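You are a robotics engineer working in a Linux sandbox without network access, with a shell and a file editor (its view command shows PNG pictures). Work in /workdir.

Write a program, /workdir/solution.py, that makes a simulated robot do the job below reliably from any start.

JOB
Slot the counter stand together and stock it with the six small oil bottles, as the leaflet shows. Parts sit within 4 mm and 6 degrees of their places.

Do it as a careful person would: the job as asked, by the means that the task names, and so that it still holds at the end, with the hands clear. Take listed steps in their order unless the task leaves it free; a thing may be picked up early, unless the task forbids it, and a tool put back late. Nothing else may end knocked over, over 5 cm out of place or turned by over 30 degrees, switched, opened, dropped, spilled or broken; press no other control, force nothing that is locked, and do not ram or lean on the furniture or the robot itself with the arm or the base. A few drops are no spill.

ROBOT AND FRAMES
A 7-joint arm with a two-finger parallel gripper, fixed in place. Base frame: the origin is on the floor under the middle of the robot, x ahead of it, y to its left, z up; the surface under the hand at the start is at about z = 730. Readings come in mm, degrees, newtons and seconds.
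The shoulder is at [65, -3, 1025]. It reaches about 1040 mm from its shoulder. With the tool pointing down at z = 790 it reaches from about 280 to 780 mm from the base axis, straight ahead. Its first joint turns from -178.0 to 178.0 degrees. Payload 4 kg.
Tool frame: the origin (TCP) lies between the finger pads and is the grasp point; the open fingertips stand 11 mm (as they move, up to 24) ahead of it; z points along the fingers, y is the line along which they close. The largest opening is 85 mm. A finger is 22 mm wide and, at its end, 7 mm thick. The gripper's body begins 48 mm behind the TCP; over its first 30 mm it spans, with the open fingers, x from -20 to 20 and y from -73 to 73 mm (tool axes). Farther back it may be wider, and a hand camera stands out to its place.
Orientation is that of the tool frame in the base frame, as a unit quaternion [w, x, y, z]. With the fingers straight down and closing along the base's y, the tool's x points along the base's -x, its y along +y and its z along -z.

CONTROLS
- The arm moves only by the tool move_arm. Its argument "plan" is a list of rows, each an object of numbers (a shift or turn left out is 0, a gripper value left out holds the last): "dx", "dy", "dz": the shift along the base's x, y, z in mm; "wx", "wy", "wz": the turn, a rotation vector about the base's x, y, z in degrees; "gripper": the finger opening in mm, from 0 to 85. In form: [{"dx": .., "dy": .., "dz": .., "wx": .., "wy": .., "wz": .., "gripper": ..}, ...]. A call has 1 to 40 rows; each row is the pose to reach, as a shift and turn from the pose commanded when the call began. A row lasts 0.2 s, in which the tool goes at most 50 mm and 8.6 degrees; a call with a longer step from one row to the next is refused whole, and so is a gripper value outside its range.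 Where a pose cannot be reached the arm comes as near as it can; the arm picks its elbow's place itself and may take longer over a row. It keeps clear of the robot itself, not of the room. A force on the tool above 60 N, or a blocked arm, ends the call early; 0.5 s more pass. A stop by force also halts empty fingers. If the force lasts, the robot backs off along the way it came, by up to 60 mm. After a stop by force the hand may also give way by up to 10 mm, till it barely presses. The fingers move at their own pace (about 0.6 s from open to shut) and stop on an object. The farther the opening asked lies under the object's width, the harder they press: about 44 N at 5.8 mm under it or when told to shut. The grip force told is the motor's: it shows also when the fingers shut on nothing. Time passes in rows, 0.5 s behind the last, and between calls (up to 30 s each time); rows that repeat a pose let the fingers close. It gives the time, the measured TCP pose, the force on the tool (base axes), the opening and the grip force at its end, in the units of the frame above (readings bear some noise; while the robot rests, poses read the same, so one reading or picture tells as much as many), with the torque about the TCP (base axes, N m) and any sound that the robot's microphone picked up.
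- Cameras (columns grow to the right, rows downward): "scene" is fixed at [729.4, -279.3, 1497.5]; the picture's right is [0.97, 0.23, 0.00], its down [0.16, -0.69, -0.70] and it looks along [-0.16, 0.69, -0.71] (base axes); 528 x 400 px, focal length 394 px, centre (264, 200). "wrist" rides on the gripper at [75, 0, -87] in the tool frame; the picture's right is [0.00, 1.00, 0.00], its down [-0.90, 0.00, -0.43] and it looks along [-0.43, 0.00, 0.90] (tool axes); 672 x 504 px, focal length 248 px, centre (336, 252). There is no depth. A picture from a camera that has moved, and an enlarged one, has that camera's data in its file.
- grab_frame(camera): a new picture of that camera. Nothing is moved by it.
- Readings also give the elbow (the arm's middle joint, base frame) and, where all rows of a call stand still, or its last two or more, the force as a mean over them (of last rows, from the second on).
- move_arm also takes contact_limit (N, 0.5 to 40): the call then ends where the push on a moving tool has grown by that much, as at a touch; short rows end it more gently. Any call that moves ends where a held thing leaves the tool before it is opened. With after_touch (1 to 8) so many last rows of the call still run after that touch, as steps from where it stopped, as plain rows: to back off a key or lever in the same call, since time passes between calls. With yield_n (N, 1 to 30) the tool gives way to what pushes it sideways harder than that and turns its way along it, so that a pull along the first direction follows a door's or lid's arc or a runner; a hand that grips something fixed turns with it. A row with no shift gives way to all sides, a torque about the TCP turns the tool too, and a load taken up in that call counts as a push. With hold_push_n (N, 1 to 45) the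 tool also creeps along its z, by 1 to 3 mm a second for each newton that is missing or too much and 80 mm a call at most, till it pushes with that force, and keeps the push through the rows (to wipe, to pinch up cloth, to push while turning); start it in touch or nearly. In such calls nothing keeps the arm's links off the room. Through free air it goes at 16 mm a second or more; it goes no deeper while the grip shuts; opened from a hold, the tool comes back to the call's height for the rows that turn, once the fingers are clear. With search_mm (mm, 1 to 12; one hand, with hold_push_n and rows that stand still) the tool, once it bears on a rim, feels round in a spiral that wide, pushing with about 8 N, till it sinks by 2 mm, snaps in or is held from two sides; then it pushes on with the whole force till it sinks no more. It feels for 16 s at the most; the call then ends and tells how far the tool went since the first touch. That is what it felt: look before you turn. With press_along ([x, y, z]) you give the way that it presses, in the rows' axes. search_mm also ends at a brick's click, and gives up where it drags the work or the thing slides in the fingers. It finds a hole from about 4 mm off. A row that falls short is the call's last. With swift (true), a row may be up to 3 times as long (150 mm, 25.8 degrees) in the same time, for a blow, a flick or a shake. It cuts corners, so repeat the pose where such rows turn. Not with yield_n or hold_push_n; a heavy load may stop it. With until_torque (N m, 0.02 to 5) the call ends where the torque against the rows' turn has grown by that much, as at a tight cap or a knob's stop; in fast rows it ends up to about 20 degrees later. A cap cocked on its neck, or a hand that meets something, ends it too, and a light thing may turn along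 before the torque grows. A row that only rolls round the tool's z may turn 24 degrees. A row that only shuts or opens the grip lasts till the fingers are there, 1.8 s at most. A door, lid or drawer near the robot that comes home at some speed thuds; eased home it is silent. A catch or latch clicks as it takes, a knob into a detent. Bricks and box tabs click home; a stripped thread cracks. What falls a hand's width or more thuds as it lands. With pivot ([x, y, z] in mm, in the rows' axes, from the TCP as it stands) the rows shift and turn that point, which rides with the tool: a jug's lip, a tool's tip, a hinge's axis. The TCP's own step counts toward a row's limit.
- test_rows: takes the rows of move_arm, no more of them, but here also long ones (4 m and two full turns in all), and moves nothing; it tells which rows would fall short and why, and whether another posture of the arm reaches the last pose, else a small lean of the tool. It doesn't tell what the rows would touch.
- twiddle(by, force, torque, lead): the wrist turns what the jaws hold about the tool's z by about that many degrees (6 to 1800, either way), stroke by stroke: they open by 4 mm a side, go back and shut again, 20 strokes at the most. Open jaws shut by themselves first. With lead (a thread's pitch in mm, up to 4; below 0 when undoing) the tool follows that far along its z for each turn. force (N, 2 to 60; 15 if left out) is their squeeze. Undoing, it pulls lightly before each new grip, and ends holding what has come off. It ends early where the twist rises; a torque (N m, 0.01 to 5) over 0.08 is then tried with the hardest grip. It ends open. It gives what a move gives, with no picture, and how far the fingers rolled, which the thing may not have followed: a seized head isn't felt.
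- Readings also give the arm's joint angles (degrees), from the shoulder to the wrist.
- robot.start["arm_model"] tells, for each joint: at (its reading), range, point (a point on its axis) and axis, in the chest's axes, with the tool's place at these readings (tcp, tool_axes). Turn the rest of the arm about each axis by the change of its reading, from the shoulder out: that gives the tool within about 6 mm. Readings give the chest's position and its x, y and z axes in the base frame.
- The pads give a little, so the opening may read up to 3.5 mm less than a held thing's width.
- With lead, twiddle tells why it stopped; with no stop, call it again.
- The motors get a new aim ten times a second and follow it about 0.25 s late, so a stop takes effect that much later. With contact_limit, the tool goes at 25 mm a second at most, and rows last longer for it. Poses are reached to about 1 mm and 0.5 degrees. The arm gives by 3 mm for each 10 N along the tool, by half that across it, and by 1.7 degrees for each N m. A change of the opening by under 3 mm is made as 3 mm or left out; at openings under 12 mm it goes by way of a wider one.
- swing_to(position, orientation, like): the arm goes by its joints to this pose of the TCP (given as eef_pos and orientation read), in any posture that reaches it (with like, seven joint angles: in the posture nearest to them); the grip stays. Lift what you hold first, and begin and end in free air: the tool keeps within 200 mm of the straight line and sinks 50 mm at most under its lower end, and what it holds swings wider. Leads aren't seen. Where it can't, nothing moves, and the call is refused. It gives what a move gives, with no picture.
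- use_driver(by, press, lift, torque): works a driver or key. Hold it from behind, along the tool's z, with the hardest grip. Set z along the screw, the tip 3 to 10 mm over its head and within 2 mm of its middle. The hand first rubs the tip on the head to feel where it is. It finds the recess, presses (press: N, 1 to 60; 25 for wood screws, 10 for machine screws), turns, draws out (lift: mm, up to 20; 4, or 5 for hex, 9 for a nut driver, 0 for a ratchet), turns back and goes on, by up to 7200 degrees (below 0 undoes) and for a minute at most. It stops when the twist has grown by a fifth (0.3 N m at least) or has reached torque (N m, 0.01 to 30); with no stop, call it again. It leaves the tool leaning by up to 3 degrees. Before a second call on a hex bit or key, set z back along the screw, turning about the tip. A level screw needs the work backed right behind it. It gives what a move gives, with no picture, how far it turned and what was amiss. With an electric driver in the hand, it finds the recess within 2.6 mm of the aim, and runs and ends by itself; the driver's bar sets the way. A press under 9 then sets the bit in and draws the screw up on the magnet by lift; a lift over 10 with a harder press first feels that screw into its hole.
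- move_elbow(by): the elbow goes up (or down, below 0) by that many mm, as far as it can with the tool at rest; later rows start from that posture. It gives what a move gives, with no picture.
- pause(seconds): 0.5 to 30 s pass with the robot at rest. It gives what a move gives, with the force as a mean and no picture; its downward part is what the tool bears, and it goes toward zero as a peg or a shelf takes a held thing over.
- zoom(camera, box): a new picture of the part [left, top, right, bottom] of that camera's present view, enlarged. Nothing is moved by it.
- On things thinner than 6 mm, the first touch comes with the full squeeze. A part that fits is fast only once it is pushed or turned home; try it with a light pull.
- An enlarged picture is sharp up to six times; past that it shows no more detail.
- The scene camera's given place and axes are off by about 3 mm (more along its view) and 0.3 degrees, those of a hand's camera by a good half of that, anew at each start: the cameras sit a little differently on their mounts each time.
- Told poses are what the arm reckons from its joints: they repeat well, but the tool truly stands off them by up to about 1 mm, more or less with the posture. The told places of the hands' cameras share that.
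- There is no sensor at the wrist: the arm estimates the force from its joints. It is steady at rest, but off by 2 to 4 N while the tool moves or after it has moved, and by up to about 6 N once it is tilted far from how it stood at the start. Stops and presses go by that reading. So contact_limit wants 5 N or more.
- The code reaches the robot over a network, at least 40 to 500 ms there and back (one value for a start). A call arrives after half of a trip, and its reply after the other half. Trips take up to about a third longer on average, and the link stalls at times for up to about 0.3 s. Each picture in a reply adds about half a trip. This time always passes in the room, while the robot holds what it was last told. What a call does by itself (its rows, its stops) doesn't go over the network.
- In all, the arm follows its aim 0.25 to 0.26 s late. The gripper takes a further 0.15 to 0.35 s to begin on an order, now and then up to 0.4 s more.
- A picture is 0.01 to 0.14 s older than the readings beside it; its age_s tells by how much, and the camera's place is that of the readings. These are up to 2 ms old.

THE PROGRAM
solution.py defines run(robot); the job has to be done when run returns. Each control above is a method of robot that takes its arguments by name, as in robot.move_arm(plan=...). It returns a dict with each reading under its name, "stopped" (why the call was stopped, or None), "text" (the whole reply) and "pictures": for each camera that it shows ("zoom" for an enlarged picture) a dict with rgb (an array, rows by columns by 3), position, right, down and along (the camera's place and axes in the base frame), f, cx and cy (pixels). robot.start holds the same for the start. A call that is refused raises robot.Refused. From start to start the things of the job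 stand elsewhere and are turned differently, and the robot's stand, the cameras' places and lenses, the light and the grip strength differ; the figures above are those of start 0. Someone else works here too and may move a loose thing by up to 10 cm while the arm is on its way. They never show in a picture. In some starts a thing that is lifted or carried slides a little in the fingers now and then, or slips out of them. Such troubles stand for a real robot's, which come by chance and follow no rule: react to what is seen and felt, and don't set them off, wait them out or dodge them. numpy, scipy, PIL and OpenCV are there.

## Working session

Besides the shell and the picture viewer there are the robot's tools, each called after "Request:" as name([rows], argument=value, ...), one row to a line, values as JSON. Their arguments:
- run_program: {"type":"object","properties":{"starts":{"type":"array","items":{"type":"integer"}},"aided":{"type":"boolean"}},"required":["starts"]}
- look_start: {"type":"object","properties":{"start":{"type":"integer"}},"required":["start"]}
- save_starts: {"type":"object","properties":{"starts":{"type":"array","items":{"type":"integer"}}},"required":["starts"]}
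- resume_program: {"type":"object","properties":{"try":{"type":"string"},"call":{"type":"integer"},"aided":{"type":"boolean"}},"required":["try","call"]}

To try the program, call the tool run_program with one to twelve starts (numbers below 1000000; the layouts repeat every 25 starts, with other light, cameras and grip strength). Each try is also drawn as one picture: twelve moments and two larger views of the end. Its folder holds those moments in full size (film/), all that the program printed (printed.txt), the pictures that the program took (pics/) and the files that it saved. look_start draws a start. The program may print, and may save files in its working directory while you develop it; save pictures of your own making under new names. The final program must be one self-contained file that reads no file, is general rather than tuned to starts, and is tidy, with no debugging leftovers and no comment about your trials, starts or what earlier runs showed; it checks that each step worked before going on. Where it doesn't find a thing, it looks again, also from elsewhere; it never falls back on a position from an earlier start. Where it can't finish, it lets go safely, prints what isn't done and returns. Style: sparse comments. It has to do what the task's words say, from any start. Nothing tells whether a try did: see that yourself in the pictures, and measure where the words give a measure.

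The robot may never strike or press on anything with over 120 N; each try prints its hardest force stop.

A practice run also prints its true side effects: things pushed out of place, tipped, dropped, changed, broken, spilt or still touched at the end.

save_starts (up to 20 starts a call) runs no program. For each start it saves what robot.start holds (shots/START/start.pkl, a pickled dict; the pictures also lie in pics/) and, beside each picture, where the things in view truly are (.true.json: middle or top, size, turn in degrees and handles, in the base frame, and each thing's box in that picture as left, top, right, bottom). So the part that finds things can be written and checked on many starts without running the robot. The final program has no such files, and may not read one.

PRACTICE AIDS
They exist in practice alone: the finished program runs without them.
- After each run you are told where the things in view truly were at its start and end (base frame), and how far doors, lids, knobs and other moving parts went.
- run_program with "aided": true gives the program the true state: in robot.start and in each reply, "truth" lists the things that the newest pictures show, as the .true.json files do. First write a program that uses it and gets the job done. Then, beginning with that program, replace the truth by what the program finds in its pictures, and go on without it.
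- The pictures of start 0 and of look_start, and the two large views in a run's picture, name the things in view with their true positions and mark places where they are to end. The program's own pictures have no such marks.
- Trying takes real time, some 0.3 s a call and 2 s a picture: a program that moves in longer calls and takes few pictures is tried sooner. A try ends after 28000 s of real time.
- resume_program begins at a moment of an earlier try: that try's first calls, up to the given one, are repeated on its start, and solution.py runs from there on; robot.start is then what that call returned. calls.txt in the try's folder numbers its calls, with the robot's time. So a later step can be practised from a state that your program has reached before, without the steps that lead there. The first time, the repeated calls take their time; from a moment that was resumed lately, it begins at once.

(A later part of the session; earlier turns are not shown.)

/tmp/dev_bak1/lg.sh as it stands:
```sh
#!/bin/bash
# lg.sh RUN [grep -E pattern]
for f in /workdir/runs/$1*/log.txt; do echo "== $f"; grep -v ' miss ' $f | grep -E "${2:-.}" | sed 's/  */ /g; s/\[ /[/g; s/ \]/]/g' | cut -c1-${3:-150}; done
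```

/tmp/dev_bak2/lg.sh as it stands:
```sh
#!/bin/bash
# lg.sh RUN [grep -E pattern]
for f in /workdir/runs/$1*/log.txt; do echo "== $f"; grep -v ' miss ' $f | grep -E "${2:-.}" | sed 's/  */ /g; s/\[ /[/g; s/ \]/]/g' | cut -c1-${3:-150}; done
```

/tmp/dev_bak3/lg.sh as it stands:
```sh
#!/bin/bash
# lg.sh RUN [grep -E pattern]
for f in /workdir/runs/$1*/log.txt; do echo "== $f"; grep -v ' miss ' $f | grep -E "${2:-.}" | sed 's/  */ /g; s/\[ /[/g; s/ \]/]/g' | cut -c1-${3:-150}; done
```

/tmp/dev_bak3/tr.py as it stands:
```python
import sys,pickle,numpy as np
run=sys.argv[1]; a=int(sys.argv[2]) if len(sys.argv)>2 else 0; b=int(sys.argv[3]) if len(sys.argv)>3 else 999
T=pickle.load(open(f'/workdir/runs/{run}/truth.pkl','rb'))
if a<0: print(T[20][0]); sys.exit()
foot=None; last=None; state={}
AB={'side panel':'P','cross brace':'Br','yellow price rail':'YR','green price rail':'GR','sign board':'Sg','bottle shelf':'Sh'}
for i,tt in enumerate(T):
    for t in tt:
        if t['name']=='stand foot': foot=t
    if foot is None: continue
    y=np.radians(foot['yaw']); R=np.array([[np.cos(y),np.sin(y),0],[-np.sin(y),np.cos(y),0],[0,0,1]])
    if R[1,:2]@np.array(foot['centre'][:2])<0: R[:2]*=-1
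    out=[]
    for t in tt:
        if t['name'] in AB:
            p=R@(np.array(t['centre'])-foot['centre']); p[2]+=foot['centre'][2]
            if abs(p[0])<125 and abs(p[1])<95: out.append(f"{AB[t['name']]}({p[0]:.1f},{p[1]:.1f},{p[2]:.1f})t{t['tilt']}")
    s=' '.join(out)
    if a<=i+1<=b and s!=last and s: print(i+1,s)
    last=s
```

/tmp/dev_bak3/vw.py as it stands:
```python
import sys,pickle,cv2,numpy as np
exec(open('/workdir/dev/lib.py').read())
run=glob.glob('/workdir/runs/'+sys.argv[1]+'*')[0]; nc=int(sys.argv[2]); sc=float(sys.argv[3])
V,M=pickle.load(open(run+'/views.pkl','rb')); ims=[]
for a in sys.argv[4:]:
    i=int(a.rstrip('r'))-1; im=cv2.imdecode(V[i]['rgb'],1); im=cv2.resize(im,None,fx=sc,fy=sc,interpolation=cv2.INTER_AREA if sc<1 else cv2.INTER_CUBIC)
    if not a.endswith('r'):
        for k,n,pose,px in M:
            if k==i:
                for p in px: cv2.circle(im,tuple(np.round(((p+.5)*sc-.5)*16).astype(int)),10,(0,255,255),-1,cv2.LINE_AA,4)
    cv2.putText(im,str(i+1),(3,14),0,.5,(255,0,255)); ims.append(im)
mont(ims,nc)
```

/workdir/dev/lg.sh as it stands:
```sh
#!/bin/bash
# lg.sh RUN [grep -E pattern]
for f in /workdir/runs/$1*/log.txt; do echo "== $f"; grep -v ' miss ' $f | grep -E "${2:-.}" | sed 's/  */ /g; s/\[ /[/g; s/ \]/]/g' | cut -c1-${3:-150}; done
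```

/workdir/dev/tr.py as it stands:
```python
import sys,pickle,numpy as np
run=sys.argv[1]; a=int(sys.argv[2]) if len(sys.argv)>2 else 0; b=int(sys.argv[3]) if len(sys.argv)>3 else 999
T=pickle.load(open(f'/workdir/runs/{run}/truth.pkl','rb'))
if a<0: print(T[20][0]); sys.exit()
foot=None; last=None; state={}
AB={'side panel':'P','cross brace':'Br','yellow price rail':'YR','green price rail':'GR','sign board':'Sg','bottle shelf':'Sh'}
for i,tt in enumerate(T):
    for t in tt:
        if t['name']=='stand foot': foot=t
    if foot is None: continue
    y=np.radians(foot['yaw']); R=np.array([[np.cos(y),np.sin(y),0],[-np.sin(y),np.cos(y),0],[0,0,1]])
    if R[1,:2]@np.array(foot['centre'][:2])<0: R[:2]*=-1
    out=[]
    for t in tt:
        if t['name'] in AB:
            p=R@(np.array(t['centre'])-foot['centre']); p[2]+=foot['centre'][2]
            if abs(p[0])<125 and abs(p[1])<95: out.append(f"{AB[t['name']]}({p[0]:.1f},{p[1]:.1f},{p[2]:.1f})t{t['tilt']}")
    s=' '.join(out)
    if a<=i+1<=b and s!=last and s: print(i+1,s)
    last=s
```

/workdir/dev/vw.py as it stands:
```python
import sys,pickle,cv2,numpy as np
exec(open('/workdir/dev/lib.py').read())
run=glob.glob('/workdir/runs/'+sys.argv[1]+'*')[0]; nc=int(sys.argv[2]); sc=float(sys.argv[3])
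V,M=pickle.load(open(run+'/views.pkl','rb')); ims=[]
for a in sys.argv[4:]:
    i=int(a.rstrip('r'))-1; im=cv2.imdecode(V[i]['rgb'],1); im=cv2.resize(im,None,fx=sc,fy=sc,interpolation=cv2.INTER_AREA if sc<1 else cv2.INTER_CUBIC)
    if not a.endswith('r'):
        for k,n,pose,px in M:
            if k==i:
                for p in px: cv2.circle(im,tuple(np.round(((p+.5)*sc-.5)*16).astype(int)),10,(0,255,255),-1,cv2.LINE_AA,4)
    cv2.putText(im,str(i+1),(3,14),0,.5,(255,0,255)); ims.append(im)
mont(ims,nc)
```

Request:
run_program(starts=[25,26,28,30,31,33], aided=true)

```text
start 25: the program ran to its end; ended at 334 s after 177 calls; force stops 0; side effects: none; picture: runs/024_start25/film.png
truly, at the start (base frame, mm): stand foot middle [587.0, 397.0, 740.0], turned -54.0 degrees; side panel middle [444.0, 526.0, 845.0], turned -34.0 degrees; side panel middle [686.0, 240.0, 845.0], turned -55.0 degrees; cross brace middle [409.0, 549.0, 760.0], turned 56.0 degrees; yellow price rail middle [375.0, 573.0, 756.0], turned 56.0 degrees; green price rail middle [734.0, 171.0, 756.0], turned 35.0 degrees; sign board middle [710.0, 206.0, 769.0], turned 35.0 degrees; bottle shelf middle [330.0, 312.0, 736.0], turned -54.0 degrees; small palm oil bottle middle [219.0, 440.0, 788.0], turned 34.0 degrees; small palm oil bottle middle [343.0, 675.0, 788.0], turned 120.0 degrees; small palm oil bottle middle [278.0, 570.0, 788.0], turned 38.0 degrees; bottle shelf middle [520.0, 136.0, 736.0], turned -40.0 degrees; small coconut oil bottle middle [715.0, 55.0, 788.0], turned -65.0 degrees; small coconut oil bottle middle [880.0, 211.0, 788.0], turned 134.0 degrees; small coconut oil bottle middle [614.0, 17.0, 788.0], turned -113.0 degrees; board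 holder middle [409.0, 549.0, 742.0], turned -34.0 degrees
truly, at the end (base frame, mm): stand foot middle [586.0, 397.0, 740.0], turned -54.0 degrees; side panel middle [535.0, 468.0, 842.0], turned -54.0 degrees; side panel middle [643.0, 320.0, 842.0], turned -54.0 degrees; cross brace middle [619.0, 420.0, 796.0], turned -54.0 degrees; yellow price rail middle [375.0, 573.0, 756.0], turned 56.0 degrees; green price rail middle [734.0, 171.0, 756.0], turned 35.0 degrees; sign board middle [710.0, 206.0, 769.0], turned 35.0 degrees; bottle shelf middle [330.0, 312.0, 736.0], turned -54.0 degrees; small palm oil bottle middle [219.0, 440.0, 788.0], turned 34.0 degrees; small palm oil bottle middle [343.0, 675.0, 788.0], turned 120.0 degrees; small palm oil bottle middle [278.0, 570.0, 788.0], turned 38.0 degrees; bottle shelf middle [520.0, 136.0, 736.0], turned -40.0 degrees; small coconut oil bottle middle [715.0, 55.0, 788.0], turned -65.0 degrees; small coconut oil bottle middle [880.0, 211.0, 788.0], turned 134.0 degrees; small coconut oil bottle middle [614.0, 17.0, 788.0], turned -113.0 degrees; board holder middle [710.0, 206.0, 742.0], turned -55.0 degrees
[] 3 done
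views 50 time 333.9 cpu 15

start 26: the program ran to its end; ended at 328 s after 177 calls; force stops 0; side effects: none; picture: runs/024_start26/film.png
truly, at the start (base frame, mm): stand foot middle [508.0, 387.0, 740.0], turned -37.0 degrees; side panel middle [395.0, 527.0, 845.0], turned -41.0 degrees; side panel middle [611.0, 246.0, 845.0], turned -45.0 degrees; cross brace middle [364.0, 554.0, 760.0], turned 49.0 degrees; yellow price rail middle [332.0, 582.0, 756.0], turned 49.0 degrees; green price rail middle [670.0, 187.0, 756.0], turned 45.0 degrees; sign board middle [641.0, 216.0, 769.0], turned 45.0 degrees; bottle shelf middle [219.0, 414.0, 736.0], turned -44.0 degrees; small palm oil bottle middle [249.0, 728.0, 788.0], turned -92.0 degrees; small palm oil bottle middle [204.0, 584.0, 788.0], turned -141.0 degrees; small palm oil bottle middle [429.0, 725.0, 788.0], turned 40.0 degrees; bottle shelf middle [432.0, 228.0, 736.0], turned -45.0 degrees; small coconut oil bottle middle [667.0, 77.0, 788.0], turned 178.0 degrees; small coconut oil bottle middle [752.0, 141.0, 788.0], turned -125.0 degrees; small coconut oil bottle middle [811.0, 351.0, 788.0], turned 85.0 degrees; board holder middle [641.0, 216.0, 742.0], turned -45.0 degrees
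truly, at the end (base frame, mm): stand foot middle [508.0, 386.0, 740.0], turned -37.0 degrees; side panel middle [436.0, 441.0, 842.0], turned -37.0 degrees; side panel middle [587.0, 327.0, 842.0], turned -37.0 degrees; cross brace middle [533.0, 417.0, 786.0], turned 143.0 degrees; yellow price rail middle [332.0, 582.0, 756.0], turned 49.0 degrees; green price rail middle [670.0, 187.0, 756.0], turned 45.0 degrees; sign board middle [641.0, 216.0, 769.0], turned 45.0 degrees; bottle shelf middle [219.0, 414.0, 736.0], turned -44.0 degrees; small palm oil bottle middle [249.0, 728.0, 788.0], turned -92.0 degrees; small palm oil bottle middle [204.0, 584.0, 788.0], turned -141.0 degrees; small palm oil bottle middle [429.0, 725.0, 788.0], turned 40.0 degrees; bottle shelf middle [432.0, 228.0, 736.0], turned -45.0 degrees; small coconut oil bottle middle [667.0, 77.0, 788.0], turned 178.0 degrees; small coconut oil bottle middle [752.0, 141.0, 788.0], turned -125.0 degrees; small coconut oil bottle middle [811.0, 351.0, 788.0], turned 85.0 degrees; board holder middle [641.0, 216.0, 742.0], turned -45.0 degrees
[] 3 done
views 50 time 327.1 cpu 14

start 28: the program ran to its end; ended at 353 s after 177 calls; force stops 0; side effects: none; picture: runs/024_start28/film.png
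truly, at the start (base frame, mm): stand foot middle [515.0, 273.0, 740.0], turned 149.0 degrees; side panel middle [321.0, 386.0, 845.0], turned -40.0 degrees; side panel middle [640.0, 104.0, 845.0], turned -49.0 degrees; cross brace middle [288.0, 413.0, 760.0], turned 50.0 degrees; yellow price rail middle [256.0, 440.0, 756.0], turned 50.0 degrees; green price rail middle [695.0, 41.0, 756.0], turned 41.0 degrees; sign board middle [667.0, 73.0, 769.0], turned 41.0 degrees; bottle shelf middle [294.0, 204.0, 736.0], turned -50.0 degrees; small palm oil bottle middle [187.0, 476.0, 788.0], turned -163.0 degrees; small palm oil bottle middle [286.0, 616.0, 788.0], turned 9.0 degrees; small palm oil bottle middle [353.0, 587.0, 788.0], turned 115.0 degrees; bottle shelf middle [462.0, 39.0, 736.0], turned -49.0 degrees; small coconut oil bottle middle [753.0, 6.0, 788.0], turned -83.0 degrees; small coconut oil bottle middle [567.0, -84.0, 788.0], turned -9.0 degrees; small coconut oil bottle middle [856.0, 105.0, 788.0], turned 160.0 degrees; board holder middle [667.0, 73.0, 742.0], turned -49.0 degrees
truly, at the end (base frame, mm): stand foot middle [514.0, 273.0, 740.0], turned 149.0 degrees; side panel middle [434.0, 322.0, 842.0], turned -32.0 degrees; side panel middle [589.0, 227.0, 842.0], turned -31.0 degrees; cross brace middle [534.0, 306.0, 798.0], turned 148.0 degrees; yellow price rail middle [256.0, 440.0, 756.0], turned 50.0 degrees; green price rail middle [695.0, 41.0, 756.0], turned 41.0 degrees; sign board middle [667.0, 73.0, 769.0], turned 41.0 degrees; bottle shelf middle [294.0, 204.0, 736.0], turned -50.0 degrees; small palm oil bottle middle [187.0, 476.0, 788.0], turned -163.0 degrees; small palm oil bottle middle [286.0, 616.0, 788.0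], turned 9.0 degrees; small palm oil bottle middle [353.0, 587.0, 788.0], turned 115.0 degrees; bottle shelf middle [462.0, 39.0, 736.0], turned -49.0 degrees; small coconut oil bottle middle [753.0, 6.0, 788.0], turned -83.0 degrees; small coconut oil bottle middle [567.0, -84.0, 788.0], turned -9.0 degrees; small coconut oil bottle middle [856.0, 105.0, 788.0], turned 160.0 degrees; board holder middle [667.0, 73.0, 742.0], turned -49.0 degrees
[] 3 done
views 50 time 352.1 cpu 16

start 30: the program ran to its end; ended at 328 s after 181 calls; force stops 0; side effects: none; picture: runs/024_start30/film.png
truly, at the start (base frame, mm): stand foot middle [615.0, 373.0, 740.0], turned -43.0 degrees; side panel middle [441.0, 448.0, 845.0], turned -49.0 degrees; side panel middle [697.0, 199.0, 845.0], turned -39.0 degrees; cross brace middle [413.0, 479.0, 760.0], turned 41.0 degrees; yellow price rail middle [386.0, 511.0, 756.0], turned 41.0 degrees; green price rail middle [762.0, 146.0, 756.0], turned 51.0 degrees; sign board middle [730.0, 173.0, 769.0], turned 51.0 degrees; bottle shelf middle [360.0, 300.0, 736.0], turned -49.0 degrees; small palm oil bottle middle [237.0, 576.0, 788.0], turned -49.0 degrees; small palm oil bottle middle [235.0, 401.0, 788.0], turned 129.0 degrees; small palm oil bottle middle [395.0, 614.0, 788.0], turned 178.0 degrees; bottle shelf middle [516.0, 127.0, 736.0], turned -52.0 degrees; small coconut oil bottle middle [751.0, -21.0, 788.0], turned 122.0 degrees; small coconut oil bottle middle [930.0, 207.0, 788.0], turned -120.0 degrees; small coconut oil bottle middle [798.0, 74.0, 788.0], turned -154.0 degrees; board holder middle [413.0, 479.0, 742.0], turned -49.0 degrees
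truly, at the end (base frame, mm): stand foot middle [615.0, 372.0, 740.0], turned -43.0 degrees; side panel middle [546.0, 436.0, 842.0], turned -43.0 degrees; side panel middle [685.0, 308.0, 842.0], turned -42.0 degrees; cross brace middle [641.0, 401.0, 786.0], turned -43.0 degrees; yellow price rail middle [386.0, 511.0, 756.0], turned 41.0 degrees; green price rail middle [762.0, 146.0, 756.0], turned 51.0 degrees; sign board middle [730.0, 173.0, 769.0], turned 51.0 degrees; bottle shelf middle [360.0, 300.0, 736.0], turned -49.0 degrees; small palm oil bottle middle [237.0, 576.0, 788.0], turned -49.0 degrees; small palm oil bottle middle [235.0, 401.0, 788.0], turned 129.0 degrees; small palm oil bottle middle [395.0, 614.0, 788.0], turned 178.0 degrees; bottle shelf middle [516.0, 127.0, 736.0], turned -52.0 degrees; small coconut oil bottle middle [751.0, -21.0, 788.0], turned 122.0 degrees; small coconut oil bottle middle [930.0, 207.0, 788.0], turned -120.0 degrees; small coconut oil bottle middle [798.0, 74.0, 788.0], turned -154.0 degrees; board holder middle [730.0, 173.0, 742.0], turned -39.0 degrees
[] 3 done
views 52 time 327.2 cpu 16

start 31: the program ran to its end; ended at 324 s after 177 calls; force stops 0; side effects: none; picture: runs/024_start31/film.png
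truly, at the start (base frame, mm): stand foot middle [502.0, 337.0, 740.0], turned -50.0 degrees; side panel middle [352.0, 458.0, 845.0], turned -40.0 degrees; side panel middle [621.0, 145.0, 845.0], turned -44.0 degrees; cross brace middle [320.0, 486.0, 760.0], turned 50.0 degrees; yellow price rail middle [288.0, 513.0, 756.0], turned 50.0 degrees; green price rail middle [682.0, 86.0, 756.0], turned 46.0 degrees; sign board middle [652.0, 115.0, 769.0], turned 46.0 degrees; bottle shelf middle [283.0, 289.0, 736.0], turned -40.0 degrees; small palm oil bottle middle [179.0, 640.0, 788.0], turned 96.0 degrees; small palm oil bottle middle [142.0, 406.0, 788.0], turned -166.0 degrees; small palm oil bottle middle [169.0, 476.0, 788.0], turned -80.0 degrees; bottle shelf middle [459.0, 111.0, 736.0], turned -42.0 degrees; small coconut oil bottle middle [821.0, 229.0, 788.0], turned 119.0 degrees; small coconut oil bottle middle [741.0, 346.0, 788.0], turned 96.0 degrees; small coconut oil bottle middle [775.0, 59.0, 788.0], turned 158.0 degrees; board holder middle [320.0, 486.0, 742.0], turned -40.0 degrees
truly, at the end (base frame, mm): stand foot middle [501.0, 337.0, 740.0], turned -50.0 degrees; side panel middle [440.0, 409.0, 842.0], turned -50.0 degrees; side panel middle [562.0, 264.0, 841.0], turned -50.0 degrees; cross brace middle [531.0, 362.0, 786.0], turned 130.0 degrees; yellow price rail middle [288.0, 513.0, 756.0], turned 50.0 degrees; green price rail middle [682.0, 86.0, 756.0], turned 46.0 degrees; sign board middle [651.0, 115.0, 769.0], turned 46.0 degrees; bottle shelf middle [283.0, 289.0, 736.0], turned -40.0 degrees; small palm oil bottle middle [179.0, 640.0, 788.0], turned 96.0 degrees; small palm oil bottle middle [142.0, 406.0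, 788.0], turned -166.0 degrees; small palm oil bottle middle [169.0, 476.0, 788.0], turned -80.0 degrees; bottle shelf middle [459.0, 111.0, 736.0], turned -42.0 degrees; small coconut oil bottle middle [821.0, 229.0, 788.0], turned 119.0 degrees; small coconut oil bottle middle [741.0, 346.0, 788.0], turned 96.0 degrees; small coconut oil bottle middle [775.0, 59.0, 788.0], turned 158.0 degrees; board holder middle [651.0, 115.0, 742.0], turned -44.0 degrees
[] 3 done
views 50 time 323.6 cpu 16

start 33: the program ran to its end; ended at 348 s after 177 calls; force stops 0; side effects: none; picture: runs/024_start33/film.png
truly, at the start (base frame, mm): stand foot middle [581.0, 236.0, 740.0], turned -42.0 degrees; side panel middle [368.0, 350.0, 845.0], turned -40.0 degrees; side panel middle [653.0, 72.0, 845.0], turned -48.0 degrees; cross brace middle [336.0, 377.0, 760.0], turned 50.0 degrees; yellow price rail middle [304.0, 404.0, 756.0], turned 50.0 degrees; green price rail middle [709.0, 10.0, 756.0], turned 42.0 degrees; sign board middle [681.0, 41.0, 769.0], turned 42.0 degrees; bottle shelf middle [331.0, 161.0, 736.0], turned -37.0 degrees; small palm oil bottle middle [156.0, 388.0, 788.0], turned 10.0 degrees; small palm oil bottle middle [487.0, 430.0, 788.0], turned 109.0 degrees; small palm oil bottle middle [207.0, 499.0, 788.0], turned 101.0 degrees; bottle shelf middle [520.0, -23.0, 736.0], turned -46.0 degrees; small coconut oil bottle middle [718.0, -82.0, 788.0], turned -137.0 degrees; small coconut oil bottle middle [859.0, 84.0, 788.0], turned -33.0 degrees; small coconut oil bottle middle [828.0, 182.0, 788.0], turned -121.0 degrees; board holder middle [681.0, 41.0, 742.0], turned -48.0 degrees
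truly, at the end (base frame, mm): stand foot middle [581.0, 236.0, 740.0], turned -42.0 degrees; side panel middle [511.0, 299.0, 842.0], turned -42.0 degrees; side panel middle [652.0, 173.0, 841.0], turned -42.0 degrees; cross brace middle [607.0, 265.0, 786.0], turned -42.0 degrees; yellow price rail middle [303.0, 405.0, 756.0], turned 50.0 degrees; green price rail middle [709.0, 10.0, 756.0], turned 42.0 degrees; sign board middle [681.0, 41.0, 769.0], turned 42.0 degrees; bottle shelf middle [331.0, 161.0, 736.0], turned -37.0 degrees; small palm oil bottle middle [156.0, 388.0, 788.0], turned 10.0 degrees; small palm oil bottle middle [487.0, 430.0, 788.0], turned 109.0 degrees; small palm oil bottle middle [207.0, 499.0, 788.0], turned 101.0 degrees; bottle shelf middle [520.0, -23.0, 736.0], turned -46.0 degrees; small coconut oil bottle middle [718.0, -82.0, 788.0], turned -137.0 degrees; small coconut oil bottle middle [859.0, 84.0, 788.0], turned -33.0 degrees; small coconut oil bottle middle [828.0, 182.0, 788.0], turned -121.0 degrees; board holder middle [681.0, 41.0, 742.0], turned -48.0 degrees
[] 3 done
views 50 time 347.0 cpu 17
```

```bash
cd /workdir && dev/lg.sh 024 '\] X' 170
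```

```text
== /workdir/runs/024_start25/log.txt
[19|69] X lean [-0.2] si(-93,842)t0
[26|98] X lean [-0.1, -0.1] si(-93,842)t0 si(96,841)t0
[32|117] X camera side 1.0 panels [array([-0.09, -0.14, -0.06]), array([0.11, -0.54, 0.16])]
[33|123] X above [0.28 -0.22 20.61 0.23 0.16 -0.2] -0.1/-0.2(0.0) 0.1/-0.4(0.9) si(-90,842)t2 si(96,842)t0 cr(1,806)t0
[34|127] X peck 0 2 [0.52 -0.32 15.6 0.12 0.63 -0.16] False -0.1/-0.2(0.0) 0.1/-0.3(0.8) si(-87,842)t4 si(96,842)t0 cr(1,801)t2
[35|130] X up [-0.48 -0.22 20.05 0.05 0.22 -0.07] -0.1/-0.2(0.0) 0.2/-0.1(0.8) si(-88,842)t3 si(96,842)t0 cr(1,806)t1
[36|134] X peck 1.2 2 [1.13 -0.62 14.44 0.25 0.58 -0.04] False -0.1/-0.2(0.0) 0.5/-0.1(0.9) si(-85,841)t6 si(97,842)t0 cr(1,800)t2
[37|137] X up [1.2 -0.36 20.25 0.31 -0.03 -0.03] -0.1/-0.2(0.0) 0.6/0.0(0.8) si(-89,842)t3 si(97,842)t1 cr(2,806)t2
[38|141] X peck -1.2 2 [-0.28 -0.51 14.55 0.25 0.32 -0.04] False -0.1/-0.2(0.0) -0.4/-1.0(0.8) si(-88,842)t4 si(94,842)t0 cr(1,800)t2
[39|144] X up [-1.36 -0.38 19.85 0.1 0.12 -0.06] -0.1/-0.2(0.0) -0.9/-1.5(0.8) si(-92,842)t2 si(94,842)t1 cr(-0,806)t2
[40|148] X peck 0 0 [0.37 0.16 15.6 0.31 0.22 -0.03] False -0.1/-0.2(0.0) 0.7/-0.3(0.8) si(-88,842)t4 si(97,842)t1 cr(1,801)t2
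[41|151] X up [-0.02 -0.2 20.06 0.26 0.07 -0.04] -0.1/-0.2(0.0) 0.5/-0.3(0.9) si(-89,842)t3 si(97,842)t0 cr(1,806)t2
[44|157] X last [0.39 -0.66 12.53 0.26 0.07 0.02] -0.1/-0.2(0.0) -0.1/-0.7(0.8) si(-87,842)t4 si(95,842)t0 cr(1,801)t2
[45|160] X 7 [0.67 0.15 10.3 0.2 0.42 0.01] -0.1/-0.2(0.0) 0.7/-0.2(0.8) si(-87,842)t5 si(97,842)t1 cr(2,798)t3
[46|163] X pushed [1.01 0.03 8.09 0.25 0.32 0.02] -0.1/-0.2(0.0) 0.8/-0.3(0.8) si(-87,842)t5 si(97,842)t1 cr(2,796)t4
[47|168] X lean [4.5, 0.5] si(-85,842)t5 si(98,842)t1 cr(3,796)t4
== /workdir/runs/024_start26/log.txt
[19|69] X lean [0.1] si(-95,842)t0
[26|98] X lean [0.1, -0.1] si(-94,842)t0 si(96,842)t0
[32|117] X camera side -1.0 panels [array([0.01, -0.32, -0.24]), array([0.04, -0.81, 0.13])]
[33|123] X above [-0.36 0.21 22.24 0.26 0.1 -0.23] -0.3/-0.4(0.8) -0.1/-0.0(0.0) si(-95,842)t0 si(93,842)t1 cr(1,808)t0
[34|127] X peck 0 2 [-0.42 -0.63 12.85 0.08 0.28 -0.2] False 0.0/-0.1(0.8) -0.1/-0.0(0.0) si(-94,842)t0 si(96,842)t1 cr(0,799)t1
[35|130] X up [-0.54 0.08 20.67 0.26 0.1 -0.23] 0.1/-0.2(0.8) -0.1/-0.0(0.0) si(-94,842)t0 si(98,842)t2 cr(0,806)t2
[36|134] X peck 1.2 2 [0.8 -0.21 13.58 0.11 0.18 -0.21] False 1.4/0.7(0.8) -0.1/-0.0(0.0) si(-92,842)t2 si(98,842)t1 cr(2,799)t1
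[37|137] X up [1.21 -0.36 20.6 0.16 0.07 -0.1] 1.7/0.9(0.8) -0.1/-0.0(0.0) si(-91,842)t2 si(100,842)t3 cr(2,806)t1
[38|141] X peck -1.2 2 [-1.46 -0.32 13.39 0.16 0.07 -0.1] False 0.1/-0.2(0.8) -0.1/-0.0(0.0) si(-94,842)t0 si(94,842)t1 cr(0,800)t2
[39|144] X up [-0.77 -0.23 20.38 0.13 0.18 -0.1] -0.8/-0.8(0.8) -0.1/-0.0(0.0) si(-96,842)t0 si(96,842)t1 cr(-0,806)t1
[40|148] X peck 0 0 [0.08 0.03 17.08 0.2 0.32 -0.11] False 0.4/0.1(0.8) -0.1/-0.0(0.0) si(-94,842)t1 si(96,842)t0 cr(1,802)t0
[41|151] X up [0.03 0.05 20.53 0.16 0.07 -0.1] 0.1/-0.1(0.8) -0.1/-0.0(0.0) si(-94,842)t0 si(96,842)t0 cr(1,806)t1
[44|157] X last [-0.48 -0.61 14.2 0.1 -0.08 -0.] 0.5/0.1(0.8) -0.1/-0.0(0.0) si(-94,842)t1 si(93,842)t1 cr(0,800)t1
[45|160] X 7 [0.22 -0.15 7.18 0.18 0.32 -0.16] 0.8/0.7(0.8) -0.1/-0.0(0.0) si(-93,842)t1 si(97,842)t1 cr(1,793)t1
[46|163] X pushed [0.98 0.17 0.32 0.15 0.07 -0.16] 2.6/1.6(0.8) -0.1/-0.0(0.0) si(-90,842)t3 si(99,842)t2 cr(2,786)t0
[47|168] X lean [2.7, 2.1] si(-90,842)t3 si(99,842)t2 cr(2,786)t0
== /workdir/runs/024_start28/log.txt
[19|69] X lean [0.2] si(-94,842)t0
[26|98] X lean [0.2, -0.0] si(-94,842)t0 si(96,841)t0
[32|117] X camera side -1.0 panels [array([-0.07, -0.33, -0.22]), array([0.05, -0.6 , -0.32])]
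[33|123] X above [0.19 0.1 21.77 0.24 0.14 -0.18] 0.2/0.3(0.8) -0.0/0.0(0.0) si(-94,842)t0 si(89,842)t4 cr(1,807)t1
[34|127] X peck 0 2 [-0.11 -0.06 15.87 -0.07 -0.43 -0.1] False 0.4/0.6(0.9) -0.0/0.0(0.0) si(-94,842)t1 si(87,842)t5 cr(1,801)t1
[35|130] X up [0.4 0.04 20.95 0.1 -0.13 -0.05] -0.0/0.2(0.9) -0.0/0.0(0.0) si(-94,842)t0 si(88,842)t5 cr(1,806)t1
[36|134] X peck 1.2 2 [0.56 0.2 16.92 0.08 0.33 -0.04] False 0.1/0.3(0.9) -0.0/0.0(0.0) si(-94,841)t0 si(89,842)t4 cr(2,802)t0
[37|137] X up [1.45 -0.04 20.25 -0.03 -0.17 -0.14] 0.8/1.0(0.9) -0.0/0.0(0.0) si(-93,842)t1 si(91,842)t3 cr(2,806)t1
[38|141] X peck -1.2 2 [-1.06 -0.08 15.52 0.07 -0.51 -0.12] False -1.4/-0.9(0.9) -0.0/0.0(0.0) si(-96,842)t1 si(86,841)t6 cr(-0,801)t1
[39|144] X up [-0.93 0.17 21. 0.11 -0.25 -0.16] -1.2/-0.6(0.9) -0.0/0.0(0.0) si(-96,842)t1 si(89,842)t4 cr(-0,807)t1
[40|148] X peck 0 0 [0.37 0.42 16.33 0.04 0.09 -0.04] False -0.0/0.2(0.8) -0.0/0.0(0.0) si(-94,842)t0 si(88,842)t5 cr(1,802)t1
[41|151] X up [0.01 0.1 21.03 0.1 -0.13 -0.05] -0.3/0.1(0.8) -0.0/0.0(0.0) si(-95,842)t0 si(89,842)t4 cr(1,807)t1
[44|157] X last [0.12 0.06 14.61 0.14 -0.36 -0.11] 0.2/0.6(0.9) -0.0/0.0(0.0) si(-94,842)t0 si(88,842)t5 cr(1,801)t1
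[45|160] X 7 [0.89 0.3 12.46 0.18 -0.48 -0.09] 0.6/0.8(0.8) -0.0/0.0(0.0) si(-93,842)t1 si(89,842)t4 cr(2,799)t3
[46|163] X pushed [0.28 0.46 10.41 0.17 -0.47 -0.12] 0.8/1.2(0.9) -0.0/0.0(0.0) si(-93,842)t1 si(89,842)t4 cr(1,797)t4
[47|168] X lean [1.0, -4.0] si(-93,842)t1 si(89,842)t4 cr(1,798)t3
== /workdir/runs/024_start30/log.txt
[19|68] X lean [0.0] si(-95,842)t0
[28|102] X lean [-0.0, -0.2] si(-95,842)t0 si(94,842)t0
[34|121] X camera side 1.0 panels [array([-0.04, -0.41, -0.2]), array([0.13, -0.26, 0.14])]
[35|127] X above [0.65 0.11 20.59 0.1 -0.24 -0.02] -0.0/-0.0(0.0) -0.1/-0.0(0.8) si(-88,842)t5 si(95,842)t0 cr(-0,806)t0
[36|131] X peck 0 2 [0.85 -0.43 14.25 0.01 -0.03 -0.03] False -0.0/-0.0(0.0) 0.7/0.1(0.8) si(-88,842)t5 si(96,842)t1 cr(1,800)t2
[37|134] X up [0.12 -0.36 19.53 -0.01 -0.28 -0.04] -0.0/-0.0(0.0) 0.3/-0.3(0.8) si(-92,842)t3 si(95,842)t0 cr(-1,805)t2
[38|138] X peck 1.2 2 [1.16 -0.2 14.34 0.16 -0.09 -0.01] False -0.0/-0.0(0.0) 1.4/0.7(0.8) si(-88,842)t5 si(96,842)t1 cr(1,800)t2
[39|141] X up [1.64 -0.41 20.34 -0.01 -0.28 -0.04] -0.0/-0.0(0.0) 1.4/0.6(0.8) si(-92,842)t3 si(96,842)t1 cr(1,806)t2
[40|145] X peck -1.2 2 [-0.49 -0.67 14.2 0.16 -0.09 -0.01] False -0.0/-0.0(0.0) -0.2/-0.6(0.9) si(-92,842)t2 si(94,842)t0 cr(-1,800)t2
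[41|148] X up [-0.93 -0.4 19.99 -0.01 -0.28 -0.04] -0.0/-0.0(0.0) -0.6/-1.0(0.8) si(-97,842)t0 si(93,842)t1 cr(-2,806)t2
[42|152] X peck 0 0 [0.23 -0.09 14.47 0.1 -0.24 -0.02] False -0.0/-0.0(0.0) 0.3/-0.3(0.8) si(-92,842)t2 si(95,842)t0 cr(-1,800)t2
[43|155] X up [-0.1 -0.28 20.24 -0.01 -0.28 -0.04] -0.0/-0.0(0.0) 0.6/-0.1(0.8) si(-95,842)t0 si(95,842)t1 cr(1,806)t2
[46|161] X last [0.36 -0.88 12.51 0.16 -0.09 0.04] -0.0/-0.0(0.0) 0.3/0.0(0.8) si(-94,842)t1 si(95,842)t0 cr(-1,800)t2
[47|164] X 7 [-0.25 -0.48 7.83 0.1 -0.24 0.03] -0.0/-0.0(0.0) -0.8/-1.0(0.8) si(-97,842)t1 si(93,842)t1 cr(-1,796)t2
[48|167] X pushed [0.23 -0.75 -2.24 0.13 -0.61 -0.12] -0.0/-0.0(0.0) 0.3/-0.2(0.8) si(-94,842)t1 si(95,842)t0 cr(-1,786)t0
[49|172] X lean [0.8, 0.2] si(-94,842)t1 si(95,842)t0 cr(0,786)t0
== /workdir/runs/024_start31/log.txt
[19|69] X lean [0.0] si(-94,842)t0
[26|98] X lean [0.0, 0.1] si(-94,841)t0 si(96,842)t0
[32|117] X camera side -1.0 panels [array([-0.17, -0.58, -0.11]), array([-0.02, -0.71, 0.13])]
[33|123] X above [0.64 0.24 23.9 0.21 0.21 -0.06] -0.2/-0.3(0.8) 0.1/0.1(0.0) si(-94,841)t0 si(96,841)t0 cr(1,809)t0
[34|127] X peck 0 2 [0.66 -0.07 17.23 0.26 0.1 -0.07] False -0.4/-0.2(0.8) 0.1/0.1(0.0) si(-95,841)t0 si(95,841)t0 cr(1,802)t0
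[35|130] X up [-0.2 -0.61 19.88 -0. -0.14 -0.03] -1.5/-1.9(0.7) 0.1/0.1(0.0) si(-97,843)t2 si(94,842)t1 cr(0,805)t0
[36|134] X peck 1.2 2 [1.16 -0.03 17.27 0.32 0.01 0.03] False -0.4/-0.4(0.8) 0.1/0.1(0.0) si(-95,842)t0 si(95,841)t0 cr(2,802)t0
[37|137] X up [1.27 -0.67 19.06 0.05 0.01 -0.04] 0.2/-0.4(0.7) 0.1/0.1(0.0) si(-94,843)t1 si(96,843)t1 cr(2,805)t0
[38|141] X peck -1.2 2 [-1.29 -0.47 13.75 0.02 0.12 0.07] False -2.0/-1.4(0.9) 0.1/0.1(0.0) si(-97,842)t2 si(92,842)t2 cr(-1,799)t0
[39|144] X up [-1.1 -0.26 20.24 0.06 0.26 -0.04] -2.7/-2.2(0.8) 0.1/0.1(0.0) si(-98,842)t3 si(94,842)t1 cr(-1,806)t0
[40|148] X peck 0 0 [-0.18 0.31 17.75 0.12 0.17 0.05] False -2.2/-1.8(0.8) 0.1/0.1(0.0) si(-98,842)t2 si(95,842)t0 cr(1,803)t0
[41|151] X up [-0.14 -0.35 20.92 0.07 0.01 0.06] -2.9/-2.4(0.8) 0.1/0.1(0.0) si(-99,842)t3 si(96,842)t0 cr(1,806)t0
[44|157] X last [-0.04 -0.34 14.45 0.06 0.26 -0.06] -1.0/-0.8(0.8) 0.1/0.1(0.0) si(-95,842)t1 si(94,842)t1 cr(0,799)t1
[45|160] X 7 [-0.69 -0.15 9.08 0.15 -0.2 -0.07] -1.6/-1.3(0.8) 0.1/0.1(0.0) si(-97,842)t2 si(92,842)t2 cr(-1,794)t0
[46|163] X pushed [0.44 -0.1 0.87 0.09 -0.35 -0.06] 0.2/-0.0(0.8) 0.1/0.1(0.0) si(-94,842)t0 si(96,841)t0 cr(1,786)t0
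[47|168] X lean [0.4, -0.0] si(-94,842)t0 si(95,841)t0 cr(1,786)t0
== /workdir/runs/024_start33/log.txt
[19|69] X lean [0.0] si(-93,842)t0
[26|98] X lean [0.0, -0.1] si(-93,842)t0 si(97,841)t0
[32|117] X camera side 1.0 panels [array([-0.06, -0.37, -0.06]), array([0.01, -0.58, 0.19])]
[33|123] X above [-0.33 0.17 23.15 -0.03 -0.17 -0.06] 0.0/-0.0(0.0) 0.1/-0.0(0.8) si(-93,842)t1 si(96,841)t0 cr(0,808)t0
[34|127] X peck 0 2 [1.32 0.3 15.12 -0.08 -0.07 0.04] False 0.0/-0.0(0.0) 1.0/0.7(0.8) si(-90,842)t3 si(97,842)t1 cr(2,800)t1
[35|130] X up [-0.91 -0.09 19.49 -0.28 0.12 0.05] 0.0/-0.0(0.0) 0.3/0.1(0.8) si(-93,842)t1 si(96,842)t0 cr(0,805)t1
[36|134] X peck 1.2 2 [1.75 0.47 14.72 -0.12 0.04 0.03] False 0.0/-0.0(0.0) 1.6/1.1(0.8) si(-90,842)t3 si(98,842)t1 cr(2,800)t2
[37|137] X up [0.39 -0.21 19.03 -0.19 -0.11 0.02] 0.0/-0.0(0.0) 0.7/0.2(0.8) si(-92,842)t1 si(96,842)t1 cr(1,805)t1
[38|141] X peck -1.2 2 [0.32 -0.01 14.8 -0.17 -0.1 -0.09] False 0.0/-0.0(0.0) -0.4/-0.5(0.8) si(-93,842)t2 si(94,842)t0 cr(0,800)t2
[39|144] X up [-1.66 -0.25 19.52 -0.25 0.01 0.16] 0.0/-0.0(0.0) -0.4/-0.7(0.8) si(-95,842)t0 si(94,842)t0 cr(-1,805)t1
[40|148] X peck 0 0 [0.23 0.18 16.64 -0.08 -0.07 0.04] False 0.0/-0.0(0.0) 0.6/-0.1(0.8) si(-92,842)t2 si(96,842)t1 cr(0,802)t1
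[41|151] X up [-0.71 0.1 19.13 -0.31 -0.16 0.11] 0.0/-0.0(0.0) 0.4/-0.2(0.8) si(-93,842)t1 si(96,842)t0 cr(0,804)t1
[44|157] X last [0.18 0.34 14.17 -0.07 0.2 0.13] 0.0/-0.0(0.0) 0.5/-0.3(0.8) si(-90,842)t3 si(96,842)t0 cr(1,800)t2
[45|160] X 7 [-0.45 0.36 8.43 -0.07 -0.43 0.09] 0.0/-0.0(0.0) -0.8/-1.1(0.8) si(-97,842)t1 si(94,842)t1 cr(0,795)t1
[46|163] X pushed [-0.1 0.33 -0.39 -0.13 -0.57 0.08] 0.0/-0.0(0.0) 0.1/-0.4(0.8) si(-94,842)t1 si(95,841)t0 cr(0,786)t0
[47|168] X lean [0.8, -0.1] si(-93,842)t1 si(96,841)t0 cr(1,786)t0
```

```bash
cd /workdir && python dev/tr.py 024_start30 30 38; python dev/tr.py 024_start28 28 35; dev/lg.sh 024_start30 '^\[(3[0-5])\|' 200; grep '^\[3[45]|' runs/024_start30/log.txt | grep miss | sed 's/  */ /g' | cut -c1-170; python dev/vw.py 024_start30 2 1 34r 35r; ls runs/024_start30 runs/024_start30/film
```

```text
32 P(-94.8,-0.9,842.0)t0 P(94.8,0.9,842.0)t0 Br(-0.1,36.8,841.0)t0
35 P(-87.0,-0.5,842.0)t5 P(95.5,0.2,842.0)t0 Br(0.7,38.9,806.0)t0
36 P(-87.0,-0.5,842.0)t5 P(96.9,0.2,842.0)t1 Br(1.3,38.2,800.0)t2
37 P(-90.6,-1.1,842.0)t3 P(95.5,0.2,842.0)t0 Br(-0.1,38.2,805.0)t2
38 P(-87.0,-0.5,842.0)t5 P(96.9,0.2,842.0)t1 Br(1.3,38.2,800.0)t2
30 P(-94.7,0.3,842.0)t0 P(94.7,-0.3,841.0)t0 Br(1.0,39.1,842.0)t0
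33 P(-94.7,0.3,842.0)t0 P(87.5,0.1,842.0)t4 Br(0.1,38.6,807.0)t1
34 P(-94.7,0.3,842.0)t1 P(85.7,-1.0,842.0)t5 Br(-0.4,39.4,801.0)t1
35 P(-94.7,0.3,842.0)t0 P(86.6,-0.5,842.0)t5 Br(0.1,38.6,806.0)t1
== /workdir/runs/024_start30/log.txt
[31|114] sight [0.35 -0.12 0. 0. 0. 0.07] 0.95 err [0.1 0.6 0.] tilt 0
[31|115] fingers 0 5.9 
[31|115] width 5.9 [0.4 1. 3.2] 31.9
[31|116] bearers [0. -0.31 -0.29] [0.04 -0.11 0.01]
[33|120] in hand wide [0.58 -0.11 -2.83 0.05 -0.77 -0.3] err [-0.6 -0.2 -0.6] tilt 0
[33|120] in hand [-0. -0.11 -0.58 0. -0. -0.3] 1.0
[34|121] stand [0.32 0.57 0. 0. 0. -0.] 0.92
[34|121] X camera side 1.0 panels [array([-0.04, -0.41, -0.2]), array([0.13, -0.26, 0.14])]
[35|127] X above [0.65 0.11 20.59 0.1 -0.24 -0.02] -0.0/-0.0(0.0) -0.1/-0.0(0.8) si(-88,842)t5 si(95,842)t0 cr(-0,806)t0
[34|122] miss [-0. -0.19 -0.53] [ 0.26 -0.01 -0.12] F [1.1 2.2 0.8] [-0.15, 0.25, 0.12] j [46.0, 65.1, 16.4, 35.0, 0.7, 78.4, -81.9] 
[34|123] miss [-0.7 -0.89 -0.13] [-0.16 -0.1 -0.04] F [0.3 3.4 1.9] [-0.43, 0.35, -0.16] j [46.2, 65.5, 16.6, 35.9, 0.9, 77.3, -82.1] 
[34|124] miss [-0.1 -0.09 -0.33] [-0.12 -0.35 -0.12] F [2.9 2.2 2.8] [-0.2, 0.06, 0.0] j [46.4, 65.9, 16.6, 36.7, 1.0, 76.0, -82.5] 
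[34|125] miss [ 0.4 -0.29 -0.43] [-0.09 -0.24 -0.02] F [1.7 1.5 2.6] [-0.2, 0.17, -0.01] j [46.4, 66.5, 16.6, 37.2, 0.9, 75.0, -82.5] 
[35|128] miss [ 0.22 -0.68 -0.55] [-0.05 -0.14 -0.03] F [1. 1.4 2.6] [-0.21, 0.21, -0.03] j [46.3, 66.6, 16.5, 37.1, 0.9, 75.0, -82.5] 
[35|129] miss [ 0.32 -0.88 1.25] [-0.01 -0.03 -0.03] F [1. 0.2 4.6] [0.1, 0.34, 0.12] j [46.2, 66.9, 16.4, 37.4, 0.7, 74.5, -82.5] 
runs/024_start30:
calls.txt
film
film.png
log.txt
pics
printed.txt
solution.py
truth.pkl
views.pkl

runs/024_start30/film:
00_0s.png
01_27s.png
02_46s.png
03_66s.png
04_91s.png
05_112s.png
06_143s.png
07_173s.png
08_207s.png
09_247s.png
10_289s.png
11_328s.png
```

View /tmp/m.png

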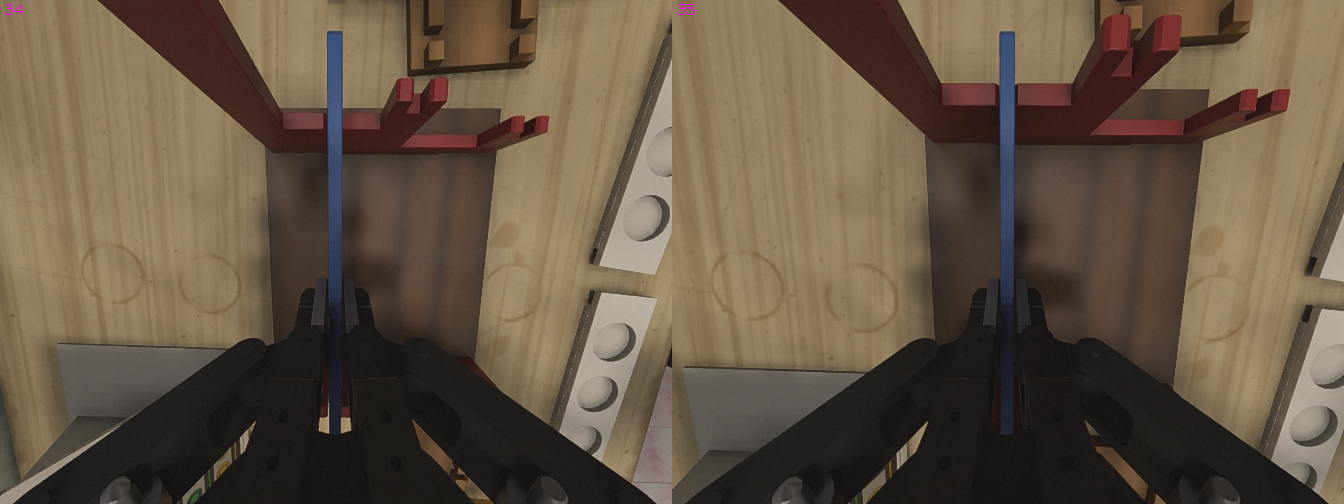

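```bash
cd /workdir && grep -n -E '^ *(12[0-9]|13[0-2])' runs/024_start30/calls.txt | cut -c1-100; python -c "
from PIL import Image
ims=[Image.open(f'runs/024_start{s}/film/'+sorted(__import__('os').listdir(f'runs/024_start{s}/film'))[k]) for s,k in ((30,9),(30,10),(28,9),(28,10))]
print(ims[0].size)
w,h=ims[0].size
W=Image.new('RGB',(2*w,2*h))
for i,im in enumerate(ims): W.paste(im,((i%2)*w,(i//2)*h))
W.save('/tmp/m.png')"
```

```text
120:120 214.0 s zoom
121:121 214.2 s grab_frame
122:122 215.6 s move_arm
123:123 222.5 s move_arm
124:124 225.1 s move_arm
125:125 232.0 s move_arm
126:126 233.1 s pause
127:127 233.3 s grab_frame
128:128 234.2 s move_arm
129:129 242.1 s move_arm
130:130 243.3 s pause
131:131 243.4 s grab_frame
132:132 246.1 s move_arm
(640, 400)
```

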